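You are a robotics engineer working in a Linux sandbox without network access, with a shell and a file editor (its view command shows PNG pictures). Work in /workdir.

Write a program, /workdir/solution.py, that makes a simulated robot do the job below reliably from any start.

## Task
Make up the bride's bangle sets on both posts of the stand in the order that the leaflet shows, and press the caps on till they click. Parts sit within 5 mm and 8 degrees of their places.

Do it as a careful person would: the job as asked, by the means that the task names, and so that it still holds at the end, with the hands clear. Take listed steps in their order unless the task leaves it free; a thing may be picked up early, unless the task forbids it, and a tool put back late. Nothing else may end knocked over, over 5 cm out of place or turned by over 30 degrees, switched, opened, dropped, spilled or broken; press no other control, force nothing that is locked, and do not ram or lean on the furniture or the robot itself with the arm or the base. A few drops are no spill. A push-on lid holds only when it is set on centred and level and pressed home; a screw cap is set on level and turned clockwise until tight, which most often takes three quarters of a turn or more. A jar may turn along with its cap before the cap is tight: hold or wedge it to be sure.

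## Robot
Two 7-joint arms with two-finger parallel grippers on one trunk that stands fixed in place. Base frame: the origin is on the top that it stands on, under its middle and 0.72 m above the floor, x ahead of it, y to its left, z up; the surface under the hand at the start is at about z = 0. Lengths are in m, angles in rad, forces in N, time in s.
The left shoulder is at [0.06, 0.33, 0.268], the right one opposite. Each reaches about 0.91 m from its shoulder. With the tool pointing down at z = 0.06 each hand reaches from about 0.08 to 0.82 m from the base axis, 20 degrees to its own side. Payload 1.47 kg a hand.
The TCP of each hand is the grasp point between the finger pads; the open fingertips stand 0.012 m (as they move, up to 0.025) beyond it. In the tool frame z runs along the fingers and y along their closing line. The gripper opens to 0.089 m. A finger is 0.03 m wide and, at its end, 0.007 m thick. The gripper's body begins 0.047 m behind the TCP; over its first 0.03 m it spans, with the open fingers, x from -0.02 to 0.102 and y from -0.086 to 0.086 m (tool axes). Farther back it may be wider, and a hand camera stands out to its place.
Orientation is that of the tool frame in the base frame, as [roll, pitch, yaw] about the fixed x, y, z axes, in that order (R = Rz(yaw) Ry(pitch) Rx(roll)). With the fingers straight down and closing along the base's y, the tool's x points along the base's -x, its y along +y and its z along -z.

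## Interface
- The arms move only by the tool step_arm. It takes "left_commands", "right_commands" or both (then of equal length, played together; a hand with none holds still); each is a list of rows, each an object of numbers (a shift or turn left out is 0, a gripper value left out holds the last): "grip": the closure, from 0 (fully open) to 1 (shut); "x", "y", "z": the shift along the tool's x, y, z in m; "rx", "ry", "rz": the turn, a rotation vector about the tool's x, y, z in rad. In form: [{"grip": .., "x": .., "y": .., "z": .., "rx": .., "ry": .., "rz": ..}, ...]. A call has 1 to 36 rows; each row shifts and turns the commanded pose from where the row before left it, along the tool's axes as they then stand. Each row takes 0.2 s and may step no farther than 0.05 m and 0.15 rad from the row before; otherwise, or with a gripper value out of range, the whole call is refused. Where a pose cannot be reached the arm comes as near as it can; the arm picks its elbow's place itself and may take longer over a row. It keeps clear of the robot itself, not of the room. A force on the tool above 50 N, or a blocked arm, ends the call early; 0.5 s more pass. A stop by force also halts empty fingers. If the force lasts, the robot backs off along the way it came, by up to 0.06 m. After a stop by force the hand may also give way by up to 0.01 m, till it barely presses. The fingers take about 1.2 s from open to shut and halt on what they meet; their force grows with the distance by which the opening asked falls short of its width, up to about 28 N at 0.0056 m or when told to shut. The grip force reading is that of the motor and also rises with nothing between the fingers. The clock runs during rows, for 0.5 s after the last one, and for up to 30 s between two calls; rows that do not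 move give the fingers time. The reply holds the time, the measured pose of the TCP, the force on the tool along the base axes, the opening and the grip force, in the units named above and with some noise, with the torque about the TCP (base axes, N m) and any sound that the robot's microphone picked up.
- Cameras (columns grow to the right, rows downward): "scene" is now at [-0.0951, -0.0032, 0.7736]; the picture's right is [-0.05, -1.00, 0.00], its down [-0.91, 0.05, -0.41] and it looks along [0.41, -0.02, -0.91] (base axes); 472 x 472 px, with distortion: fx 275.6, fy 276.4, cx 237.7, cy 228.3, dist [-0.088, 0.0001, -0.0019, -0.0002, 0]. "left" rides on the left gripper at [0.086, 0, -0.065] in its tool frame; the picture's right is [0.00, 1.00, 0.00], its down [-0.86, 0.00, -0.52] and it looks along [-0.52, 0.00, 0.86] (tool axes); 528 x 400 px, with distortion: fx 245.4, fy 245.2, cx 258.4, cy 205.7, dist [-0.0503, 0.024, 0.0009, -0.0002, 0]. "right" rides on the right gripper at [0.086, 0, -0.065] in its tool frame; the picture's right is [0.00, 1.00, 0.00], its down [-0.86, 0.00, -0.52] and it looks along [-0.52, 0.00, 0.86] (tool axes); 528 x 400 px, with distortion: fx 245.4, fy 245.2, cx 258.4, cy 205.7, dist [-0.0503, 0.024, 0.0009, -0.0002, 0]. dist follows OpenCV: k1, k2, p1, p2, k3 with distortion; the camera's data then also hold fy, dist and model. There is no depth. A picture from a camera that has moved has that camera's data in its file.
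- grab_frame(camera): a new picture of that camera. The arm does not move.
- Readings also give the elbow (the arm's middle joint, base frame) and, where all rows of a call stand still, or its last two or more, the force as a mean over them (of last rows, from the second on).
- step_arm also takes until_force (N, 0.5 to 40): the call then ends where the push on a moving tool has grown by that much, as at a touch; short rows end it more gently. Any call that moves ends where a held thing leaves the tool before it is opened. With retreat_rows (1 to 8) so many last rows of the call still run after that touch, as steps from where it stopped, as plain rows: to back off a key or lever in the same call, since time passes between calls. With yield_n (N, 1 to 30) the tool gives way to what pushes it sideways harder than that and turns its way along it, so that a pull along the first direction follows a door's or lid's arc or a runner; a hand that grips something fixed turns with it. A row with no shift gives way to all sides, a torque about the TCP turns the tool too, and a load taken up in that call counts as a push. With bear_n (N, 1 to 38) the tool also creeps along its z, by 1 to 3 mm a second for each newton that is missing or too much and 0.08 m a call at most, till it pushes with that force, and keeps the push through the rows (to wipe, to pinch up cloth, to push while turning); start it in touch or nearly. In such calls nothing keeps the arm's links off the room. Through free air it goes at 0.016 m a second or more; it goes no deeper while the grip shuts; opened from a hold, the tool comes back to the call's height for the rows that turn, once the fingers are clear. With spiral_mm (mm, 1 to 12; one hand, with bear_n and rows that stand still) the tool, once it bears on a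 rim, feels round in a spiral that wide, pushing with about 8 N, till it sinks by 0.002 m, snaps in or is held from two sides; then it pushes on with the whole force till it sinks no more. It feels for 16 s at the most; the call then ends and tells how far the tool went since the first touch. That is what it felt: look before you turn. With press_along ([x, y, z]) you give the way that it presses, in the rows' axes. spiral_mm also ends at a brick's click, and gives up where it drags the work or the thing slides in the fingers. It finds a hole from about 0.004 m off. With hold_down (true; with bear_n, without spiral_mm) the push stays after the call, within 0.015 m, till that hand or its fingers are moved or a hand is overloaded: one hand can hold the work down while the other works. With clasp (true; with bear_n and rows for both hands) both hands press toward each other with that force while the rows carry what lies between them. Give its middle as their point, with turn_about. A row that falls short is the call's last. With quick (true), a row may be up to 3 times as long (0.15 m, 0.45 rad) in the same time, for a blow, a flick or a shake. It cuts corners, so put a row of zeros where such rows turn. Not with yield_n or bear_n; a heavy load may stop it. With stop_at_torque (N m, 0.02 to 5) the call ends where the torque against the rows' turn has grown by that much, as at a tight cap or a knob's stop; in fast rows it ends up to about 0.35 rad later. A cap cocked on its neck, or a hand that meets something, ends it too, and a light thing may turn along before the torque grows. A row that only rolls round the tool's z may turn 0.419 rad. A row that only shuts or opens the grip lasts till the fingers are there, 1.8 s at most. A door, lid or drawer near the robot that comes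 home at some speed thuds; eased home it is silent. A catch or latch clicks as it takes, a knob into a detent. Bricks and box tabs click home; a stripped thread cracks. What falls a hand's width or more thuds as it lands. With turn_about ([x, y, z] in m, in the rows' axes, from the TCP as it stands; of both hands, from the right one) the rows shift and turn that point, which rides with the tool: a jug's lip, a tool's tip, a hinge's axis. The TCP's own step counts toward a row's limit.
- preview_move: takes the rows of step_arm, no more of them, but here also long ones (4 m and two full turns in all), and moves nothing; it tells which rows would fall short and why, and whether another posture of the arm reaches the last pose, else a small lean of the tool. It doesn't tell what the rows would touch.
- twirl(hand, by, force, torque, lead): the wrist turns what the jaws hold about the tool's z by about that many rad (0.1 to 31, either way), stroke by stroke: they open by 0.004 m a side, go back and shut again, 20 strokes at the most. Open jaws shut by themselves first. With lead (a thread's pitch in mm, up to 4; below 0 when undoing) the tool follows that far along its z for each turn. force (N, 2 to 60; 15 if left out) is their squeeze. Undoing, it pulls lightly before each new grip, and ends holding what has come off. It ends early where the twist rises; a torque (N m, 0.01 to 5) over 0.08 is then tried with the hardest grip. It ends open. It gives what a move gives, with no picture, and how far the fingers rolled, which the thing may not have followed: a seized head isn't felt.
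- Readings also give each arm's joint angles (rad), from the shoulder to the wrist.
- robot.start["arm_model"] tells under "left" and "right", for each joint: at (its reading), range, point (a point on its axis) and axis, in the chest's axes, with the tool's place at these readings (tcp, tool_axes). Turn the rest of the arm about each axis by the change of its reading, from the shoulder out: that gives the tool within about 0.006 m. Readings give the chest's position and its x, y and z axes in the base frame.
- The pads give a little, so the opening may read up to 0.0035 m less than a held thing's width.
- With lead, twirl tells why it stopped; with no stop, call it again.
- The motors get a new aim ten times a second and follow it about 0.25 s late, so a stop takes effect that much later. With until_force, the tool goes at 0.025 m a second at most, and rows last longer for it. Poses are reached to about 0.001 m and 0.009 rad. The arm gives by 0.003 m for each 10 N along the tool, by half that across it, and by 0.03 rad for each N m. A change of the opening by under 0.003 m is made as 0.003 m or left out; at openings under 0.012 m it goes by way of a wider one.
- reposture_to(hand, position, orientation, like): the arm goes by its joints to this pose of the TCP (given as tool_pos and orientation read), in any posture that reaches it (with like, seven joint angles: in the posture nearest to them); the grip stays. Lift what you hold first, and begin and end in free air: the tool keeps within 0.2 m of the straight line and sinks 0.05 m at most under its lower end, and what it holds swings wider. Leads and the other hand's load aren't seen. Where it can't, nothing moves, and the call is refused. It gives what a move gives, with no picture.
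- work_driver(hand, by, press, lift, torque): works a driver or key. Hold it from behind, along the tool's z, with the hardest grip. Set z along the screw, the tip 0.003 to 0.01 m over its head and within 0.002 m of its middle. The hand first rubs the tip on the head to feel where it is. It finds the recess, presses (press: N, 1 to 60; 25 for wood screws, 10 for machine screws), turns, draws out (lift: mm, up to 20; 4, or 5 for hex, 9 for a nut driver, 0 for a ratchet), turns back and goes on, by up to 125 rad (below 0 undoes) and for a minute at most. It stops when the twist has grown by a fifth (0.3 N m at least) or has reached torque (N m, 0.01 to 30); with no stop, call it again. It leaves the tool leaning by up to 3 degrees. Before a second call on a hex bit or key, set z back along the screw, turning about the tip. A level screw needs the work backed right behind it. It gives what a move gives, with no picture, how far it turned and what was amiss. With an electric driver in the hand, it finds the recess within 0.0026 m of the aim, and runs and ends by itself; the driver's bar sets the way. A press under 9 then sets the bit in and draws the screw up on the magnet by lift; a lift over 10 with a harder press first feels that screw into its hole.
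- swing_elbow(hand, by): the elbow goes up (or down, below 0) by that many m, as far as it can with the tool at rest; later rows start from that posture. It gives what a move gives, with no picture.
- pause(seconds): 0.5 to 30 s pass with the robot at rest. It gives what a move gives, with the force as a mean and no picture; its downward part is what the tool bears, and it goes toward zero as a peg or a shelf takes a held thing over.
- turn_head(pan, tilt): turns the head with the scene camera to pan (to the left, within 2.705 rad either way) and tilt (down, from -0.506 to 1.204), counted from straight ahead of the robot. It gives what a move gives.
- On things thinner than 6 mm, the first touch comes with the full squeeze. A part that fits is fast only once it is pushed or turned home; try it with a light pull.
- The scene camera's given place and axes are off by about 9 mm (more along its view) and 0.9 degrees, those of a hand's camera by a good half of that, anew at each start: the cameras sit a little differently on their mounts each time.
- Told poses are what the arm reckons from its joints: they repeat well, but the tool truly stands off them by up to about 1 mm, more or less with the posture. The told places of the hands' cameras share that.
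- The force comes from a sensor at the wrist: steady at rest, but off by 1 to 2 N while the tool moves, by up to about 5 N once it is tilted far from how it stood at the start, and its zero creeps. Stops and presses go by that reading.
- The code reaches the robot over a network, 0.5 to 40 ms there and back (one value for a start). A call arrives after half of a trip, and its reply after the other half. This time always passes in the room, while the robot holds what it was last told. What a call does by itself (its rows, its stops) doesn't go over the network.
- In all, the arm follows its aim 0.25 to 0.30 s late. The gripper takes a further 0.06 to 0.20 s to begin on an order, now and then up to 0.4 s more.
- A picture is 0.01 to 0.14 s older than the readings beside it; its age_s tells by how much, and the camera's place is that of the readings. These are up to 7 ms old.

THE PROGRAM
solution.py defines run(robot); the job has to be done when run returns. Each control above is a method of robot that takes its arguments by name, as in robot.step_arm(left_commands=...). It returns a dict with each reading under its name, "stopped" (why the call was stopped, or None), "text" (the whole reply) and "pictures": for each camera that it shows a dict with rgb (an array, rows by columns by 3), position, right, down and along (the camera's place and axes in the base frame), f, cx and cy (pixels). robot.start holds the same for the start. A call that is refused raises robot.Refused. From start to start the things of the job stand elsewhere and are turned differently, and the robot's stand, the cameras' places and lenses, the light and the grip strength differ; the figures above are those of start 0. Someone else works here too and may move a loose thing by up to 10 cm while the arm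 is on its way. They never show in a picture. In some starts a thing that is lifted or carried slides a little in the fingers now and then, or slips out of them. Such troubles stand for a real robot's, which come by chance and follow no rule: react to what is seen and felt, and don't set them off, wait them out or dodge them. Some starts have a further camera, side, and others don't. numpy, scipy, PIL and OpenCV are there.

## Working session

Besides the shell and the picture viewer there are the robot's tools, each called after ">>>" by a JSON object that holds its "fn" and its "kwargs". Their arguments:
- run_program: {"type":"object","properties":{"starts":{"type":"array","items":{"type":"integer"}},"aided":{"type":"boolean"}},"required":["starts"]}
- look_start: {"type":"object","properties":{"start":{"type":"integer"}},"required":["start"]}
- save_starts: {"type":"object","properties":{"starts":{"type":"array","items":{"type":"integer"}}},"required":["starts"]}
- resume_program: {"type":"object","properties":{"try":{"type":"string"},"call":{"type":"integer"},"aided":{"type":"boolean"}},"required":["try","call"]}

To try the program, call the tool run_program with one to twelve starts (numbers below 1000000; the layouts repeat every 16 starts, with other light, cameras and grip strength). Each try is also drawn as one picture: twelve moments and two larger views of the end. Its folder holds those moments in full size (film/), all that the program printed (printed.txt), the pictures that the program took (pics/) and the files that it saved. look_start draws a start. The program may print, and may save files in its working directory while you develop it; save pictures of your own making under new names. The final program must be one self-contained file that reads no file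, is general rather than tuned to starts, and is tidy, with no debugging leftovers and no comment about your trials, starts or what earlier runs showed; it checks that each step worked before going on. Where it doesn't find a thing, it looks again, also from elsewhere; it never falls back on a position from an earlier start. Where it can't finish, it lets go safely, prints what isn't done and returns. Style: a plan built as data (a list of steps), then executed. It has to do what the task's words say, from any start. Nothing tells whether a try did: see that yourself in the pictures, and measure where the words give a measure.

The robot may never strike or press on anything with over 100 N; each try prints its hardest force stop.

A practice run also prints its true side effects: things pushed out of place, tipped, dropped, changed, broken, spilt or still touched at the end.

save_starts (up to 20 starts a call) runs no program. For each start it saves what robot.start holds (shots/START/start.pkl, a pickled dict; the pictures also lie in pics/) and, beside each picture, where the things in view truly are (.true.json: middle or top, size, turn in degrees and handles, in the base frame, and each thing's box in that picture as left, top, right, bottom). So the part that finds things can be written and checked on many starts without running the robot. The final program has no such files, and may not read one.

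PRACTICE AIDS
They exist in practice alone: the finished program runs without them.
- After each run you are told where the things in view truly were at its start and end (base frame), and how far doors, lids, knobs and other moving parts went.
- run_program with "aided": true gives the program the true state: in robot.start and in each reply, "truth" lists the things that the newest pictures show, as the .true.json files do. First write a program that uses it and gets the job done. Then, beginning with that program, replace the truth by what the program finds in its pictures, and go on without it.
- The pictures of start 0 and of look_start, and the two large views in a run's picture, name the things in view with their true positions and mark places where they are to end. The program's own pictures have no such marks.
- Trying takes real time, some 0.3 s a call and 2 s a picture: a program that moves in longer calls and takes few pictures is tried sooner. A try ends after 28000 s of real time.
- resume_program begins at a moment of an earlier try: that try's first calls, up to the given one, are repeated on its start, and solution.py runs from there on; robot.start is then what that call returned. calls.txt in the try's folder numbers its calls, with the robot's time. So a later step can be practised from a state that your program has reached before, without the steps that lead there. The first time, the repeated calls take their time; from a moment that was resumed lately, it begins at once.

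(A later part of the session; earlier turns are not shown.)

>>> {"fn": "run_program", "kwargs": {"starts": [4,15,46,9], "aided": true}}

```text
start 4: the program ran to its end; ended at 365 s after 283 calls; force stops 0; side effects: none; picture: runs/011_start4/film.png
truly, at the start (base frame, m): kara bangle middle [0.376, 0.196, 0.008], turned -178.0 degrees; kara bangle middle [0.252, -0.367, 0.008], turned -88.0 degrees; lac bangle middle [0.285, -0.506, 0.006], turned 90.0 degrees; lac bangle middle [0.442, -0.169, 0.006], turned 0.0 degrees; lac bangle middle [0.563, -0.35, 0.006], turned 5.0 degrees; lac bangle middle [0.216, 0.132, 0.006], turned 56.0 degrees; pearl bangle middle [0.157, -0.487, 0.006], turned 155.0 degrees; pearl bangle middle [0.412, 0.025, 0.006], turned -2.0 degrees; lac bangle middle [0.411, -0.323, 0.006], turned -43.0 degrees; lac bangle middle [0.344, 0.326, 0.006], turned -38.0 degrees; kara bangle middle [0.083, 0.147, 0.008], turned 27.0 degrees; kara bangle middle [0.088, -0.138, 0.008], turned -21.0 degrees; post cap middle [0.443, 0.114, 0.013], turned 84.0 degrees; post cap middle [0.418, -0.443, 0.013], turned 174.0 degrees; leaflet middle [0.616, -0.05, 0.133], turned -91.0 degrees; bridal bangle stand middle [0.275, -0.115, 0.057], turned -90.0 degrees
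truly, at the end (base frame, m): kara bangle middle [0.276, -0.056, 0.028], turned 167.0 degrees; kara bangle middle [0.252, -0.367, 0.008], turned -88.0 degrees; lac bangle middle [0.285, -0.506, 0.006], turned 90.0 degrees; lac bangle middle [0.277, -0.172, 0.042], turned -14.0 degrees; lac bangle middle [0.276, -0.056, 0.054], turned 108.0 degrees; lac bangle middle [0.276, -0.174, 0.054], turned -76.0 degrees; pearl bangle middle [0.14, -0.138, 0.006], turned -75.0 degrees; pearl bangle middle [0.275, -0.173, 0.066], turned -7.0 degrees; lac bangle middle [0.277, -0.056, 0.042], turned 0.0 degrees; lac bangle middle [0.344, 0.326, 0.006], turned -38.0 degrees; kara bangle middle [0.083, 0.147, 0.008], turned 27.0 degrees; kara bangle middle [0.276, -0.174, 0.028], turned -8.0 degrees; post cap middle [0.443, 0.114, 0.013], turned 84.0 degrees; post cap middle [0.418, -0.443, 0.013], turned 174.0 degrees; bridal bangle stand middle [0.275, -0.115, 0.057], turned -90.0 degrees; candle middle [0.385, 0.445, 0.039], turned 180.0 degrees
The leaflet shows, from the bottom up: gold, red, green, pearl, red, gold
thread bangle 3 (green) onto the right post: the green part does not go down
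thread bangle 4 (pearl) onto the right post: the bangle is not on the post
thread bangle 4 (pearl) onto the right post: the pearl part does not go down
thread bangle 4 (pearl) onto the right post: the pearl part does not go down
thread bangle 4 (pearl) onto the right post: the pearl part does not go down
thread bangle 4 (pearl) onto the right post: the pearl part does not go down
thread bangle 4 (pearl) onto the right post: the pearl part does not go down
thread bangle 4 (pearl) onto the right post: the pearl part does not go down
thread bangle 4 (pearl) onto the right post: the pearl part does not go down
Not done: thread bangle 4 (pearl) onto the right post; thread bangle 4 (pearl) onto the left post; thread bangle 5 (red) onto the right post; thread bangle 5 (red) onto t

start 15: the program ran to its end; ended at 716 s after 488 calls; force stops 0; side effects: none; picture: runs/011_start15/film.png
truly, at the start (base frame, m): kara bangle middle [0.281, -0.28, 0.008], turned 143.0 degrees; kara bangle middle [0.232, -0.756, 0.008], turned -108.0 degrees; lac bangle middle [0.388, -0.552, 0.006], turned -172.0 degrees; lac bangle middle [0.319, -0.159, 0.006], turned -141.0 degrees; lac bangle middle [0.373, -0.441, 0.006], turned -67.0 degrees; lac bangle middle [0.055, -0.105, 0.006], turned 135.0 degrees; pearl bangle middle [0.352, -0.674, 0.006], turned 160.0 degrees; pearl bangle middle [0.219, -0.136, 0.006], turned -87.0 degrees; lac bangle middle [0.122, -0.828, 0.006], turned -92.0 degrees; lac bangle middle [0.232, 0.005, 0.006], turned -74.0 degrees; kara bangle middle [0.04, -0.441, 0.008], turned 80.0 degrees; kara bangle middle [0.417, -0.844, 0.008], turned -161.0 degrees; post cap middle [0.067, -0.214, 0.013], turned 116.0 degrees;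 post cap middle [0.1, -0.612, 0.013], turned -8.0 degrees; candle middle [0.395, 0.095, 0.039], turned 180.0 degrees; candle middle [0.335, 0.095, 0.039], turned 180.0 degrees
truly, at the end (base frame, m): kara bangle middle [0.226, -0.409, 0.028], turned 96.0 degrees; kara bangle middle [0.232, -0.756, 0.008], turned -108.0 degrees; lac bangle middle [0.226, -0.525, 0.042], turned -129.0 degrees; lac bangle middle [0.225, -0.409, 0.042], turned -163.0 degrees; lac bangle middle [0.225, -0.523, 0.054], turned -68.0 degrees; lac bangle middle [0.228, -0.409, 0.054], turned 135.0 degrees; pearl bangle middle [0.227, -0.524, 0.066], turned 160.0 degrees; pearl bangle middle [0.228, -0.409, 0.066], turned -146.0 degrees; lac bangle middle [0.122, -0.828, 0.006], turned -92.0 degrees; lac bangle middle [0.232, 0.005, 0.006], turned -74.0 degrees; kara bangle middle [0.226, -0.525, 0.028], turned 120.0 degrees; post cap middle [0.067, -0.214, 0.013], turned 116.0 degrees; post cap middle [0.1, -0.612, 0.013], turned -8.0 degrees; henna night plate middle [0.255, 0.375, 0.011], turned -90.0 degrees; bridal bangle stand middle [0.226, -0.466, 0.057], turned -90.0 degrees; candle middle [0.335, 0.155, 0.039], turned 180.0 degrees
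The leaflet shows, from the bottom up: gold, red, green, pearl, red, gold
thread bangle 1 (gold) onto the right post: the gold part does not go down
thread bangle 4 (pearl) onto the left post: the bangle is not on the post
thread bangle 4 (pearl) onto the left post: no pearl part is to be seen
thread bangle 4 (pearl) onto the left post: no pearl part is to be seen
thread bangle 4 (pearl) onto the left post: no pearl part is to be seen
thread bangle 4 (pearl) onto the left post: no pearl part is to be seen
thread bangle 4 (pearl) onto the left post: no pearl part is to be seen
thread bangle 4 (pearl) onto the left post: no pearl part is to be seen
thread bangle 4 (pearl) onto the left post: no pearl part is to be seen
Not done: thread bangle 4 (pearl) onto the left post; thread bangle 5 (red) onto the right post; thread bangle 5 (red) onto the left post; thread bangle 6 (gold) onto the

start 46: the program ran to its end; ended at 340 s after 277 calls; force stops 0; side effects: none; picture: runs/011_start46/film.png
truly, at the start (base frame, m): kara bangle middle [0.094, 0.499, 0.008], turned -178.0 degrees; kara bangle middle [0.231, -0.283, 0.008], turned -28.0 degrees; lac bangle middle [0.471, -0.182, 0.006], turned -161.0 degrees; lac bangle middle [0.148, 0.203, 0.006], turned 111.0 degrees; lac bangle middle [0.425, -0.303, 0.006], turned 173.0 degrees; lac bangle middle [0.388, 0.364, 0.006], turned -175.0 degrees; pearl bangle middle [0.131, 0.114, 0.006], turned 179.0 degrees; pearl bangle middle [0.184, 0.345, 0.006], turned -170.0 degrees; lac bangle middle [0.418, -0.017, 0.006], turned 139.0 degrees; lac bangle middle [0.226, 0.44, 0.006], turned -94.0 degrees; kara bangle middle [0.402, 0.181, 0.008], turned -111.0 degrees; kara bangle middle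 [0.12, -0.105, 0.008], turned -84.0 degrees; post cap middle [0.1, 0.005, 0.013], turned -29.0 degrees; post cap middle [0.216, -0.144, 0.013], turned 62.0 degrees; leaflet middle [0.614, 0.1, 0.133], turned -85.0 degrees; candle middle [0.385, 0.645, 0.039], turned 180.0 degrees
truly, at the end (base frame, m): kara bangle middle [0.094, 0.499, 0.008], turned -178.0 degrees; kara bangle middle [0.231, -0.283, 0.008], turned -28.0 degrees; lac bangle middle [0.471, -0.182, 0.006], turned -161.0 degrees; lac bangle middle [0.276, 0.143, 0.042], turned 97.0 degrees; lac bangle middle [0.277, 0.144, 0.054], turned -127.0 degrees; lac bangle middle [0.275, 0.026, 0.054], turned 125.0 degrees; pearl bangle middle [0.276, 0.028, 0.066], turned 164.0 degrees; pearl bangle middle [0.277, 0.143, 0.066], turned -126.0 degrees; lac bangle middle [0.276, 0.028, 0.042], turned 166.0 degrees; lac bangle middle [0.226, 0.44, 0.006], turned -94.0 degrees; kara bangle middle [0.277, 0.028, 0.028], turned -99.0 degrees; kara bangle middle [0.276, 0.141, 0.028], turned -57.0 degrees; post cap middle [0.1, 0.005, 0.013], turned -29.0 degrees; post cap middle [0.216, -0.144, 0.013], turned 62.0 degrees; bridal bangle stand middle [0.276, 0.085, 0.057], turned -90.0 degrees
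The leaflet shows, from the bottom up: gold, red, green, pearl, red, gold
thread bangle 4 (pearl) onto the left post: reposture_to was refused: it found no way there; nothing moved
thread bangle 4 (pearl) onto the left post: the bangle is not on the post
thread bangle 4 (pearl) onto the left post: the right arm took another posture
thread bangle 4 (pearl) onto the left post: the right arm took another posture
thread bangle 4 (pearl) onto the left post: the right arm took another posture
thread bangle 4 (pearl) onto the left post: the right arm took another posture
thread bangle 4 (pearl) onto the left post: reposture_to was refused: it found no way there; nothing moved
thread bangle 4 (pearl) onto the left post: reposture_to was refused: it found no way there; nothing moved
Not done: thread bangle 4 (pearl) onto the left post; thread bangle 5 (red) onto the right post; thread bangle 5 (red) onto the left post; thread bangle 6 (gold) onto the

start 9: the program ran to its end; ended at 422 s after 337 calls; force stops 0; side effects: none; picture: runs/011_start9/film.png
truly, at the start (base frame, m): kara bangle middle [0.229, -0.317, 0.008], turned -50.0 degrees; kara bangle middle [0.171, -0.577, 0.008], turned 97.0 degrees; lac bangle middle [0.109, -0.846, 0.006], turned 32.0 degrees; lac bangle middle [0.34, -0.113, 0.006], turned 24.0 degrees; lac bangle middle [0.251, -0.677, 0.006], turned 168.0 degrees; lac bangle middle [0.106, -0.225, 0.006], turned 48.0 degrees; pearl bangle middle [0.06, -0.629, 0.006], turned 133.0 degrees; pearl bangle middle [0.355, -0.212, 0.006], turned 159.0 degrees; lac bangle middle [0.264, -0.956, 0.006], turned 166.0 degrees; lac bangle middle [0.141, -0.069, 0.006], turned 96.0 degrees; kara bangle middle [0.385, -0.402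, 0.008], turned -80.0 degrees; kara bangle middle [0.41, -0.644, 0.008], turned -56.0 degrees; post cap middle [0.156, -0.457, 0.013], turned -42.0 degrees; post cap middle [0.342, -0.773, 0.013], turned 101.0 degrees; candle middle [0.385, 0.045, 0.039], turned -180.0 degrees; candle middle [0.445, 0.045, 0.039], turned -180.0 degrees
truly, at the end (base frame, m): kara bangle middle [0.274, -0.457, 0.092], turned -110.0 degrees; kara bangle middle [0.273, -0.573, 0.028], turned 174.0 degrees; lac bangle middle [0.274, -0.573, 0.042], turned 63.0 degrees; lac bangle middle [0.273, -0.456, 0.042], turned -48.0 degrees; lac bangle middle [0.272, -0.572, 0.054], turned -162.0 degrees; lac bangle middle [0.274, -0.457, 0.054], turned -45.0 degrees; pearl bangle middle [0.274, -0.574, 0.066], turned -167.0 degrees; pearl bangle middle [0.274, -0.457, 0.066], turned 113.0 degrees; lac bangle middle [0.274, -0.574, 0.078], turned -164.0 degrees; lac bangle middle [0.273, -0.457, 0.078], turned 97.0 degrees; kara bangle middle [0.273, -0.457, 0.028], turned -107.0 degrees; kara bangle middle [0.274, -0.573, 0.092], turned -42.0 degrees; post cap middle [0.273, -0.572, 0.116], turned 169.0 degrees; post cap middle [0.277, -0.454, 0.123], turned 174.0 degrees; bridal bangle stand middle [0.273, -0.514, 0.057], turned -90.0 degrees; henna night plate middle [0.305, 0.325, 0.011], turned -90.0 degrees
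The leaflet shows, from the bottom up: gold, red, green, pearl, red, gold
thread bangle 3 (green) onto the left post: the green part does not go down
thread bangle 3 (green) onto the left post: the green part does not go down
thread bangle 3 (green) onto the left post: the green part does not go down
Both bangle sets are made up.
```

```bash
cd /workdir && grep -E "fit_held|move |stack_h|call|PRINT" runs/011_start9/log.txt | grep -v "F \[ *-\?0\.[0-9]* *-\?0\.[0-9]* *-\?0\.[0-9]* *\]" | cut -c1-330; tail -12 runs/011_start9/log.txt | cut -c1-200; echo; for r in 4 15 46; do grep -E "stack_h" runs/011_start$r/log.txt | awk '{printf "%s ",$4}'; echo; done
```

```text
  36.1   34 PRINT The leaflet shows, from the bottom up: gold, red, green, pearl, red, gold
  66.6   62 fit_held gold 0.62 [-1.1 -0.3  0.7  0. ]
  77.4   72 stack_height 0.037 [0.02, 0.02]
  90.6   85 fit_held gold 0.64 [-1.   0.   0.6  0. ]
 101.3   95 stack_height 0.037 [0.036, 0.02]
 115.6  107 fit_held red 0.69 [-1.2 -0.1  1.2 -1.4]
 126.3  118 stack_height 0.048 [0.036, 0.036]
 139.6  131 fit_held red 0.71 [-1.9  0.   1.   0. ]
 150.5  144 stack_height 0.049 [0.048, 0.036]
 164.0  158 fit_held green 0.70 [-4.9 -0.2  1.6  0. ]
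 174.7  173 stack_height 0.062 [0.048, 0.048]
 189.4  187 fit_held green 0.60 [-1.8 -0.3  1.6  0. ]
 194.6  195 call step_arm stopped in row 12 (right hand): the force on the tool changed by as much as was asked; the commanded pose now lies on the row's line, as far along as the tool got None [array([ 0.3, -0.8,  0.4]), array([0.6, 0.2, 0.3])] [0.0888, 0.0601] [array([0.3   , 0.3299, 0.3799]), array([ 0.2846, -0.4554,  0.1071]
 196.0  197 PRINT thread bangle 3 (green) onto the left post: the green part does not go down
 197.9  201 fit_held green 0.55 [ -3.5  -0.3   1.9 246.5]
 200.0  205 fit_held green 0.62 [ -0.1  -0.    0.2 -10.8]
 204.5  212 call step_arm stopped in row 9 (right hand): the force on the tool changed by as much as was asked; the commanded pose now lies on the row's line, as far along as the tool got None [array([ 0.1, -0.7,  0.5]), array([ 0.6,  0.3, -0.3])] [0.0888, 0.0601] [array([0.3   , 0.3299, 0.3799]), array([ 0.2824, -0.4588,  0.123
 205.4  213 PRINT thread bangle 3 (green) onto the left post: the green part does not go down
 207.4  216 fit_held green 0.62 [ -0.3   0.1  -1.5 122.9]
 209.7  220 fit_held green 0.65 [ 0.1  0.3 -0.2  0. ]
 214.2  226 call step_arm stopped in row 9 (right hand): the force on the tool changed by as much as was asked; the commanded pose now lies on the row's line, as far along as the tool got None [array([ 0.1, -0.8,  0.5]), array([ 0.8,  0. , -0.3])] [0.0888, 0.0601] [array([0.3   , 0.3299, 0.3799]), array([ 0.2782, -0.4604,  0.124
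 215.1  227 PRINT thread bangle 3 (green) onto the left post: the green part does not go down
 217.0  231 fit_held green 0.68 [ 0.2 -0.1 -0.6 30.2]
 227.5  246 stack_height 0.059 [0.06, 0.048]
 239.9  258 fit_held pearl 0.60 [-0.  -0.3  0.4  0. ]
 249.8  268 stack_height 0.066 [0.06, 0.06]
 262.7  280 fit_held pearl 0.55 [-1.5 -0.1  1.2  0. ]
 272.6  293 stack_height 0.072 [0.072, 0.06]
 289.8  311 fit_held red 0.67 [-1.5 -0.1  1.   0. ]
 299.5  323 stack_height 0.084 [0.072, 0.072]
 315.3  338 fit_held red 0.71 [-1.8 -0.2  1.  -0.9]
 324.6  350 stack_height 0.085 [0.084, 0.072]
 337.5  365 fit_held gold 0.66 [-0.6 -0.   0.4  0. ]
 346.0  374 stack_height 0.097 [0.084, 0.084]
 360.3  388 fit_held gold 0.58 [-1.1 -0.4  0.2 14.7]
 368.9  398 stack_height 0.097 [0.1, 0.084]
 385.1  415 fit_held cap 0.53 [-1.5 -0.1  0.9  0. ]
 389.4  421 call step_arm stopped in row 6 (right hand): the force on the tool changed by as much as was asked; the commanded pose now lies on the row's line, as far along as the tool got None [array([-0.2, -0.9,  0.1]), array([-0.4,  0.3,  0.2])] [0.0888, 0.0215] [array([0.2998, 0.3301, 0.3798]), array([ 0.2709, -0.574 ,  0.152
 392.5  442 call step_arm stopped in row 8 (right hand): it sank and bears again, or is held from two sides; the commanded pose is now the measured one snap [array([-0.05, -0.92,  0.1 ]), array([-1.85,  3.5 , 13.73])] [0.0888, 0.0215] [array([0.2998, 0.3301, 0.3798]), array([ 0.2708, -0.5737,  0.1358])]
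 408.0  462 fit_held cap 0.61 [-1.3 -0.3  0.7 -3. ]
 411.9  469 call step_arm stopped in row 6 (right hand): the force on the tool changed by as much as was asked; the commanded pose now lies on the row's line, as far along as the tool got None [array([-0.1, -0.9,  0.1]), array([-0.3,  0.3,  0.5])] [0.0888, 0.0215] [array([0.2998, 0.3301, 0.3798]), array([ 0.2772, -0.457 ,  0.152
 419.1  523 call step_arm stopped in row 8 (right hand): it sank and bears again, or is held from two sides; the commanded pose is now the measured one None [array([-0.15, -0.86, -0.02]), array([-0.37,  1.14, 13.38])] [0.0888, 0.0215] [array([0.2998, 0.3301, 0.3798]), array([ 0.2788, -0.4535,  0.145 ])]
 422.3  529 PRINT Both bangle sets are made up.
 392.5  442 call step_arm stopped in row 8 (right hand): it sank and bears again, or is held from two sides; the commanded pose is now the measured one snap [array([-0.05, -0.92,  0.1 ]), array([-1.85
 394.9  449 choose_grasp cap [ 0.3404 -0.7727  0.    ] 1 ('right', 0.0, 0.1)
 398.6  452 look 60 right ['pick', 'look_for_parts']
 398.6  452 look_for_parts {'cap': 1} 339
 402.0  454 move right off [0.  0.  0.7] F [0.  0.2 0.3]
 408.0  462 look 61 right ['put_on', 'line_up']
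 408.0  462 fit_held cap 0.61 [-1.3 -0.3  0.7 -3. ]
 408.0  462 fit_post 1 0.59 [ 0.2751 -0.4575] [-0.3  0.7]
 411.9  469 call step_arm stopped in row 6 (right hand): the force on the tool changed by as much as was asked; the commanded pose now lies on the row's line, as far along as the tool got None [array(
 411.9  469 move right off [  0.6   0.2 -10.5] F [-0.3  0.3  0.5]
 419.1  523 call step_arm stopped in row 8 (right hand): it sank and bears again, or is held from two sides; the commanded pose is now the measured one None [array([-0.15, -0.86, -0.02]), array([-0.37
 422.3  529 PRINT Both bangle sets are made up.

0.037 0.035 0.048 0.047 0.059 0.060 0.065 
0.034 0.037 0.048 0.051 0.063 0.058 0.066 0.065 
0.037 0.037 0.049 0.050 0.061 0.060 0.068 0.065 
```

```bash
cd /workdir && for r in 4 15; do grep -B5 -m1 "does not go" runs/011_start$r/log.txt | cut -c1-330; done; grep -B3 -E "refused|another" runs/011_start46/log.txt | cut -c1-200 | head -30; tail -25 runs/011_start46/calls.txt | cut -c1-260
```

```text
 206.2  194 look 38 right ['put_on', 'line_up']
 206.2  195 fit_held green 0.69 [-0.5 -0.   0.9  0. ]
 206.2  195 fit_post 0 0.59 [ 0.2755 -0.1729] [0.9 0.3]
 211.5  202 call step_arm stopped in row 13 (right hand): the force on the tool changed by as much as was asked; the commanded pose now lies on the row's line, as far along as the tool got None [array([-0.4, -0.7, -0.1]), array([ 0. , -0.1, -0.3])] [0.0734, 0.0605] [array([0.3921, 0.4694, 0.3794]), array([ 0.275 , -0.1732,  0.10
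 211.5  202 move right off [ -0.6  -0.  -27.7] F [ 0.  -0.1 -0.3]
 212.7  204 PRINT thread bangle 3 (green) onto the right post: the green part does not go down
  76.0   68 look 16 right ['put_on', 'line_up']
  76.0   68 fit_held gold 0.52 [-1.9  0.1  1.3  0. ]
  76.0   69 fit_post 0 0.51 [ 0.2244 -0.5231] [-0.1 -0.3]
  81.4   74 call step_arm stopped in row 12 (right hand): the force on the tool changed by as much as was asked; the commanded pose now lies on the row's line, as far along as the tool got None [array([-0.2, -0.1, -0.1]), array([-0.7, -0.1,  0.6])] [0.0888, 0.06] [array([0.3003, 0.3297, 0.3798]), array([ 0.2297, -0.5318,  0.1067
  81.4   74 move right off [-12.1  -0.1 -27.5] F [-0.7 -0.1  0.6]
  82.3   75 PRINT thread bangle 1 (gold) onto the right post: the gold part does not go down
 259.4  249 fit_post 0 0.55 [0.2749 0.027 ] [-0.4  0.2]
 259.4  249 stack_height 0.068 [0.06, 0.06]
 259.4  249 choose_grasp pearl [0.1858 0.3463 0.    ] 1 ('right', 0.0, 2.3)
 263.2  252 PRINT thread bangle 4 (pearl) onto the left post: reposture_to was refused: it found no way there; nothing moved
--
 324.2  309 look_for_parts {'cap': 2, 'gold': 2, 'red': 2} 222
 329.7  313 look 53 left ['search', 'look_for_parts']
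 329.7  313 look_for_parts {'cap': 2, 'gold': 2, 'red': 2} 220
 334.9  317 PRINT thread bangle 4 (pearl) onto the left post: the right arm took another posture
 335.9  318 PRINT thread bangle 4 (pearl) onto the left post: the right arm took another posture
 336.9  319 PRINT thread bangle 4 (pearl) onto the left post: the right arm took another posture
 339.1  321 PRINT thread bangle 4 (pearl) onto the left post: the right arm took another posture
 339.1  322 PRINT thread bangle 4 (pearl) onto the left post: reposture_to was refused: it found no way there; nothing moved
 339.1  322 PRINT thread bangle 4 (pearl) onto the left post: reposture_to was refused: it found no way there; nothing moved
238 300.8 s grab_frame
239 303.5 s reposture_to
240 305.9 s reposture_to
241 307.4 s step_arm
242 307.4 s grab_frame
243 310.1 s reposture_to
244 310.8 s step_arm
245 310.8 s grab_frame
246 313.5 s reposture_to
247 316.0 s reposture_to
248 319.3 s reposture_to
249 322.7 s reposture_to
250 324.2 s step_arm
251 324.2 s grab_frame
252 325.9 s reposture_to
253 327.5 s reposture_to
254 329.0 s reposture_to
255 329.7 s step_arm
256 329.7 s grab_frame
257 332.4 s reposture_to
258 334.9 s reposture_to
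259 335.9 s reposture_to
260 336.9 s reposture_to
261 338.3 s reposture_to
262 339.1 s reposture_to
```

```bash
cd /workdir && wc -l src/* exp/dev.py && cat src/a_head.py src/b_arm.py
```

```text
  104 src/a_head.py
  241 src/b_arm.py
  312 src/c_see.py
  253 src/d_rig.py
  520 src/e_job.py
   39 exp/dev.py
 1469 total
"""Make up the bridal bangle sets on both posts of the stand and press the caps on.

The hand cameras find the stand, read the order of the bangles off the leaflet and find the loose
parts. From that order a plan is built as a list of steps; each step is carried out and checked.
Lengths are in metres, angles in radians and forces in newtons, in the robot's base frame.
"""
from collections import Counter
from dataclasses import dataclass
from itertools import product
from typing import Callable

import cv2
import numpy as np
from scipy import ndimage
from scipy.optimize import least_squares
from scipy.sparse.csgraph import dijkstra
from scipy.spatial.transform import Rotation

HANDS = ("left", "right")
UP = np.array([0.0, 0.0, 1.0])

# The kit.
HEIGHT = {"gold": 0.016, "red": 0.012, "green": 0.012, "pearl": 0.012, "cap": 0.026}
BANGLE_OUTER, BANGLE_INNER = 0.031, 0.0275
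CAP_RADIUS, CAP_RIM, KNOB_RADIUS, KNOB_CROWN = 0.0305, 0.003, 0.0112, 0.008
PLATE_HALF, PLATE_TOP = (0.05, 0.11), 0.020
POST_SPACING, POST_RADIUS, POST_SHOULDER, CROWN_RADIUS, POST_TOP = 0.116, 0.026, 0.097, 0.0215, 0.103
PIN_RADIUS, PIN_TOP = 0.0051, 0.114
LEAFLET_WIDTH, LEAFLET_HEIGHT, LEAFLET_LEAN = 0.425, 0.265, 0.52


class Trouble(Exception):
    """A move or a check did not come out as it should."""


# ---------------------------------------------------------------- geometry

def norm(v):
    return np.linalg.norm(v, axis=-1)


def unit(v):
    return v / norm(v)[..., None]


def wrap(angle):
    return (angle + np.pi) % (2 * np.pi) - np.pi


def at_height(point, z):
    return np.array([point[0], point[1], z])


def apply(R, v):
    return (R @ np.asarray(v)[..., None])[..., 0]


def rot(axis, angle):
    """Rotation matrices about a base axis (0, 1 or 2), one for each angle."""
    angle = np.asarray(angle, float)
    i, j = (axis + 1) % 3, (axis + 2) % 3
    R = np.zeros(angle.shape + (3, 3))
    R[..., axis, axis] = 1
    R[..., i, i] = R[..., j, j] = np.cos(angle)
    R[..., j, i] = np.sin(angle)
    R[..., i, j] = -R[..., j, i]
    return R


def spin(rotvec):
    return Rotation.from_rotvec(rotvec).as_matrix()


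def tool_down(yaw, lean=0.0):
    """Fingers down with the camera towards the heading yaw, leaning about the closing line."""
    return rot(2, yaw) @ np.diag([1.0, -1.0, -1.0]) @ rot(1, lean)


def box_gap(points, centre, half, yaw=0.0):
    d = np.abs((points - centre) @ rot(2, yaw)) - half
    return norm(np.maximum(d, 0)) + np.minimum(d.max(-1), 0)


def column_gap(points, centre, radius, top):
    side, above = norm(points[..., :2] - centre[:2]) - radius, points[..., 2] - top
    return np.hypot(np.maximum(side, 0), np.maximum(above, 0)) + np.minimum(np.maximum(side, above), 0)


def balls_gap(centres_a, radii_a, centres_b, radii_b):
    """The least gap between two sets of balls, for a batch of such sets."""
    square = ((centres_a ** 2).sum(-1)[..., :, None] + (centres_b ** 2).sum(-1)[..., None, :]
              - 2 * centres_a @ np.swapaxes(centres_b, -1, -2))
    return (np.sqrt(np.maximum(square, 0)) - radii_a[:, None] - radii_b).min((-1, -2))


def ball_chain(*corners):
    """Balls (x, y, z, radius) strung closely along a line through the given ones."""
    balls = [np.array(corners[0], float)]
    for a, b in zip(np.array(corners), np.array(corners[1:])):
        count = int(np.ceil(norm(b[:3] - a[:3]) / min(a[3], b[3])))
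        balls.extend(np.linspace(a, b, count + 1)[1:])
    return np.array(balls)


# ---------------------------------------------------------------- the robot's shape and reach

JOINT_AXES = (2, 1, 2, 1, 2, 1, 2)
# Links 1 to 6 of the right arm as balls, each in its joint's frame; the left arm is their mirror image.
LINK_BALLS = (
    ball_chain((0, 0, -.09, .048), (0, -.012, 0, .05), (0, .07, 0, .05)),
    ball_chain((0, .085, 0, .042), (0, .08, .115, .044), (0, 0, .11, .046), (0, 0, .19, .045)),
    ball_chain((0, .01, .21, .043), (.0525, .025, .293, .045), (.0525, -.03, .293, .045)),
    ball_chain((0, -.07, 0, .043), (-.0775, -.07, .1, .043), (-.0775, 0, .1, .045), (-.0775, 0, .18, .042)),
    ball_chain((0, 0, -.13, .04), (0, -.048, -.06, .036), (0, -.05, 0, .04)),
    ball_chain((0, .005, 0, .043), (-.076, 0, 0, .043), (-.076, 0, .08, .041)),
)
MAST_BALLS = np.vstack([ball_chain((0, 0, .12, .027), (-.148, 0, .66, .027), (-.148, 0, .74, .03)),
                        [(-.125, 0, .8, .085)]])
CAMERA = np.array([0.086, 0, -0.065])      # in the tool frame
SAFE_GAP, EASY_GAP = 0.004, 0.035


def tip_reach(opening):
    """How far the fingertips stand beyond the TCP."""
    return np.interp(opening, (.022, .040, .062, .076, .089), (.0256, .0242, .0211, .0172, .0126))


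def tool_balls(opening, loaded):
    """The gripper with its camera, and with a part in it if loaded, in the tool frame."""
    tip, y = tip_reach(opening), opening / 2
    half = [(x, y + .004, tip - back, .009) for x in (-.008, .008) for back in (.008, .024)]
    half += [(0, y + .01, tip - .045, .018), (0, .035 + .7 * y, -.06, .022),
             (0, .03, -.085, .028), (0, .018, -.12, .039)]
    if loaded:
        half += [(x, .014, .021, .019) for x in (-.014, .014)]
    middle = [(0, 0, -.08, .026), (.086, 0, -.068, .023), (.068, 0, -.095, .016), (.048, 0, -.12, .016)]
    return np.vstack([half, np.array(half) * (1, -1, 1, 1), middle])


class Arm:
    """Kinematics and shape of one arm. Postures come in batches, one row of joint angles each."""

    def __init__(self, start, hand):
        model = start["arm_model"][hand]
        points = np.vstack([model["point"], model["tcp"]])
        self.low, self.high = np.array(model["range"]).T
        self.shoulder = points[0] + start["chest position"]
        self.sign, self.offsets, R = np.ones(7), np.zeros((7, 3)), np.eye(3)
        for i, axis in enumerate(JOINT_AXES):
            self.sign[i] = np.sign(R[:, axis] @ model["axis"][i])
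            R = R @ rot(axis, self.sign[i] * model["at"][i])
            self.offsets[i] = R.T @ (points[i + 1] - points[i])
        self.offsets[2] += self.offsets[1]
        self.offsets[1] = 0
        self.flange = Rotation.from_matrix(R.T @ np.transpose(model["tool_axes"])).as_matrix()
        self.links = [balls * (1, self.sign[0], 1, 1) for balls in LINK_BALLS]

    def frames(self, Q):
        """(position, axes) of the seven joints and of the tool."""
        p, R, frames = np.tile(self.shoulder, (len(Q), 1)), np.eye(3), []
        for i, axis in enumerate(JOINT_AXES):
            R = R @ rot(axis, self.sign[i] * Q[:, i])
            frames.append((p, R))
            p = p + R @ self.offsets[i]
        return frames + [(p, R @ self.flange)]

    def tool(self, Q):
        return self.frames(Q)[-1]

    def slack(self, Q):
        """How far the joint nearest to its end is from it."""
        return np.minimum(Q - self.low, self.high - Q).min(-1)

    def postures(self, positions, axes, step=0.1):
        """Postures with the elbow up and the wrist bent down that reach the poses, and each one's pose index."""
        rolls = np.arange(self.low[6] + 0.25, self.high[6] - 0.25, step)
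        index, q7 = np.repeat(np.arange(len(axes)), len(rolls)), np.tile(rolls, len(axes))
        R7 = axes[index] @ self.flange.T
        R6 = R7 @ rot(2, -q7)
        wrist = positions[index] - R7 @ self.offsets[6] - R6 @ self.offsets[5] - self.shoulder
        upper, fore = self.offsets[2:4]
        with np.errstate(invalid="ignore"):
            q4 = np.arccos((norm(wrist) ** 2 - upper @ upper - fore @ fore) / (2 * norm(upper) * norm(fore)))
            q4 += np.arctan2(upper[0], upper[2]) - np.arctan2(fore[0], fore[2])
            in_link4, in_link6 = rot(1, -q4) @ upper + fore, apply(R6.swapaxes(1, 2), wrist)
            spread = np.arccos(in_link4[:, 2] / np.hypot(in_link6[:, 0], in_link6[:, 2]))
        found = []
        for bend in (1, -1):
            q6 = wrap(bend * spread - np.arctan2(in_link6[:, 0], in_link6[:, 2]))
            in_link5 = apply(rot(1, q6), in_link6)
            q5 = wrap(np.arctan2(in_link4[:, 1], in_link4[:, 0]) - np.arctan2(in_link5[:, 1], in_link5[:, 0]))
            R3 = R6 @ rot(1, -q6) @ rot(2, -q5) @ rot(1, -q4)
            for flip in (1, -1):
                q1 = np.arctan2(flip * R3[:, 1, 2], flip * R3[:, 0, 2])
                q2 = flip * np.arccos(np.clip(R3[:, 2, 2], -1, 1))
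                q3 = np.arctan2(flip * R3[:, 2, 1], -flip * R3[:, 2, 0])
                found.append(np.stack([q1, q2, q3, q4, q5, q6, q7], 1) * self.sign)
        Q, index = np.vstack(found), np.tile(index, len(found))
        good = ((self.slack(Q) > 0.06) & (np.abs(Q[:, [1, 2, 4]]) < (1.5, 1.8, 2.2)).all(1)
                & (Q[:, 3] > 0.7) & (Q[:, 5] > 0.03))
        return Q[good], index[good]

    def follow(self, Q, shift):
        """Where the joints go when rows shift the tool a little: they move as little as they can."""
        start, axes = self.tool(Q)
        for _ in range(3):
            *joints, (p, R) = self.frames(Q)
            spins = np.stack([s * frame[1][:, :, a] for s, a, frame in zip(self.sign, JOINT_AXES, joints)], 1)
            levers = p[:, None] - np.stack([frame[0] for frame in joints], 1)
            Jt = np.concatenate([np.cross(spins, levers), spins], 2)
            error = np.hstack([start + shift - p, np.cross(R, axes, axis=1).sum(2) / 2])
            Q = Q + (Jt @ np.linalg.solve(Jt.swapaxes(1, 2) @ Jt + 1e-5 * np.eye(6), error[..., None]))[..., 0]
        return Q

    def balls(self, Q, gripper):
        """Centres, radii and link numbers of the balls that cover the arm; the gripper is link 7."""
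        frames = self.frames(Q)
        parts = self.links + [gripper]
        centres = [p[:, None] + balls[:, :3] @ R.swapaxes(1, 2)
                   for (p, R), balls in zip(frames[:6] + frames[7:], parts)]
        link = np.repeat(np.arange(1, 8), [len(balls) for balls in parts])
        return np.concatenate(centres, 1), np.vstack(parts)[:, 3], link


class Space:
    """What one arm has to keep clear of, and the search for postures and routes that do."""

    def __init__(self, arm, posture, feet, gripper, room_gap, other_arm):
        self.arm, self.posture, self.feet, self.gripper = arm, posture, feet, gripper
        self.room_gap, self.other_arm = room_gap, other_arm

    def gap(self, Q):
        """The least gap of each posture to the robot itself and to the room."""
        if len(Q) > 500:
            return np.concatenate([self.gap(Q[i:i + 500]) for i in range(0, len(Q), 500)])
        centres, radii, link = self.arm.balls(Q, self.gripper)
        gaps = [balls_gap(centres[:, a], radii[a], centres[:, b], radii[b])
                for a, b in ((link >= 5, link <= 2), (link == 7, (link >= 3) & (link <= 5)))]
        gaps[1] = gaps[1] + 0.01
        outer, moving, bulky = link >= 4, link >= 2, radii > 0.02
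        gaps.append((centres[:, bulky, 2] - radii[bulky]).min(1))
        gaps.append((fixture_gap(centres[:, outer], self.feet) - radii[outer]).min(1))
        gaps.append((self.room_gap(centres[:, moving]) - radii[moving]).min(1))
        gaps.append(balls_gap(centres, radii, MAST_BALLS[:, :3], MAST_BALLS[:, 3]))
        gaps.append(balls_gap(centres, radii, *self.other_arm) - 0.015)
        return np.min(gaps, 0)

    def strain(self, Q, gap):
        """How awkward the postures are; infinite where they are not safe."""
        slack = self.arm.slack(Q)
        cost = (5 * np.maximum(1 - gap / EASY_GAP, 0) ** 2 + 2 * np.maximum(1 - slack / 0.3, 0) ** 2
                + 0.2 * Q[:, 2] ** 2 + 0.2 * Q[:, 4] ** 2 + 0.05 * Q[:, 6] ** 2 + 3 * np.maximum(1.1 - Q[:, 3], 0))
        return np.where((gap > SAFE_GAP) & (slack > 0.05) & (Q[:, 3] > 0.7), cost, np.inf)

    def approaches(self, positions, axes, extra_cost, ways_out=()):
        """Ways to reach one of the tool poses, best first, as (cost, pose index, postures).

        ways_out are the straight shifts that lead from each pose back to where its approach begins;
        the postures run from that beginning to the pose.
        """
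        Q, index = self.arm.postures(positions, axes)
        if not len(Q):
            return []
        cost, track = self.strain(Q, self.gap(Q)), Q[:, None]
        order = np.lexsort((cost, index))
        rank = np.arange(len(Q)) - np.searchsorted(index[order], index[order])
        keep = order[(rank < 12) & np.isfinite(cost[order])]
        for shifts in ways_out:
            count = int(np.ceil(norm(shifts).max() / 0.03))
            for _ in range(count):
                if not len(keep):
                    return []
                track, index, cost = track[keep], index[keep], cost[keep]
                Q = self.arm.follow(track[:, 0], shifts[index] / count)
                smooth = np.abs(Q - track[:, 0]).max(1) < 0.35
                track = np.concatenate([Q[:, None], track], 1)
                cost = np.maximum(cost, self.strain(Q, self.gap(Q)))
                keep = np.flatnonzero(smooth & np.isfinite(cost))
        cost = cost + extra_cost[index] + 0.1 * np.abs(track[:, 0] - self.posture).max(1)
        keep = keep[np.argsort(cost[keep])]
        firsts = np.sort(np.unique(index[keep], return_index=True)[1])
        return [(cost[k], index[k], track[k]) for k in keep[firsts]]

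    def route(self, start, goal):
        """Postures to go through to the goal, with the tool kept high and pointing down; None if none."""
        ends = np.array([start, goal])
        end_gaps, (end_positions, end_axes) = self.gap(ends), self.arm.tool(ends)
        lowest = min(0.16, end_positions[:, 2].min() - 0.005)
        flattest = max(-0.9, end_axes[:, 2, 2].max() + 0.05)

        def free(a, b):
            Q = np.linspace(a, b, 3 + int(np.abs(b - a).max() / 0.05))
            p, R = self.arm.tool(Q)
            from_ends = np.abs(Q[:, None] - ends).max(2)
            wanted = np.minimum((end_gaps - 0.003 + 0.01 * from_ends).min(1), 0.015)
            return (p[:, 2].min() > lowest and R[:, 2, 2].max() < flattest
                    and norm(p - np.linspace(p[0], p[-1], len(p))).max() < 0.14
                    and p[:, 2].min() > min(p[0, 2], p[-1, 2]) - 0.035 and (self.gap(Q) > wanted).all())

        if free(start, goal):
            return [goal]
        nodes = np.vstack([ends, self.waypoints(ends)])
        apart = norm((nodes[:, None] - nodes) * (1, 1, 1, 1, 0.7, 0.7, 0.4))
        length = np.where(apart < 2.5, apart + 0.2 * apart ** 2 + 0.4, 0)
        checked = set()
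        for _ in range(400):
            before = dijkstra(length, indices=0, return_predecessors=True)[1]
            if before[1] < 0:
                break
            path = [1]
            while path[0]:
                path.insert(0, before[path[0]])
            for a, b in zip(path, path[1:]):
                if (a, b) not in checked and not free(nodes[a], nodes[b]):
                    length[a, b] = length[b, a] = 0
                checked.add((a, b))
            if length[path[:-1], path[1:]].all():
                return list(nodes[path[1:]])
        return None

    def waypoints(self, ends):
        """Clear postures for a route to pass through: near its ends, between them and all around."""
        rng = np.random.default_rng(0)
        near = np.repeat(ends, 50, 0)
        shifts = rng.uniform((-.03, -.03, 0), (.03, .03, .05), (len(near), 3))
        for _ in range(4):
            near = self.arm.follow(near, shifts)
        between = np.linspace(*ends, 80) + rng.normal(0, 0.15, (80, 7))
        around = rng.uniform((-2.6, -1.1, -.3, 1.3, 0, 0, -2), (2.6, 0.5, .3, 2.8, 0, 0, 2), (250, 7))
        around[:, 5] = np.pi - around[:, 1] - around[:, 3]
        Q = np.vstack([near, between, around])
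        return Q[(self.gap(Q) > 0.015) & (self.arm.slack(Q) > 0.1) & (self.arm.tool(Q)[0][:, 2] > 0.17)]


def fixture_gap(points, feet):
    """Distance to the fixed parts of the robot: the foot of the mast and the feet of the arms."""
    gaps = [column_gap(points, np.zeros(3), 0.049, 0.06),
            box_gap(points, np.array([-0.012, 0, 0.095]), (0.082, 0.027, 0.027)),
            box_gap(points, np.array([-0.04, -0.01, 0.07]), (0.075, 0.045, 0.03))]
    for foot in feet:
        gaps += [column_gap(points, foot, 0.048, 0.2), column_gap(points, foot, 0.065, 0.012),
                 box_gap(points, at_height(foot, 0.03) - (0.07, 0, 0), (0.035, 0.025, 0.03))]
    return np.min(gaps, 0)
```

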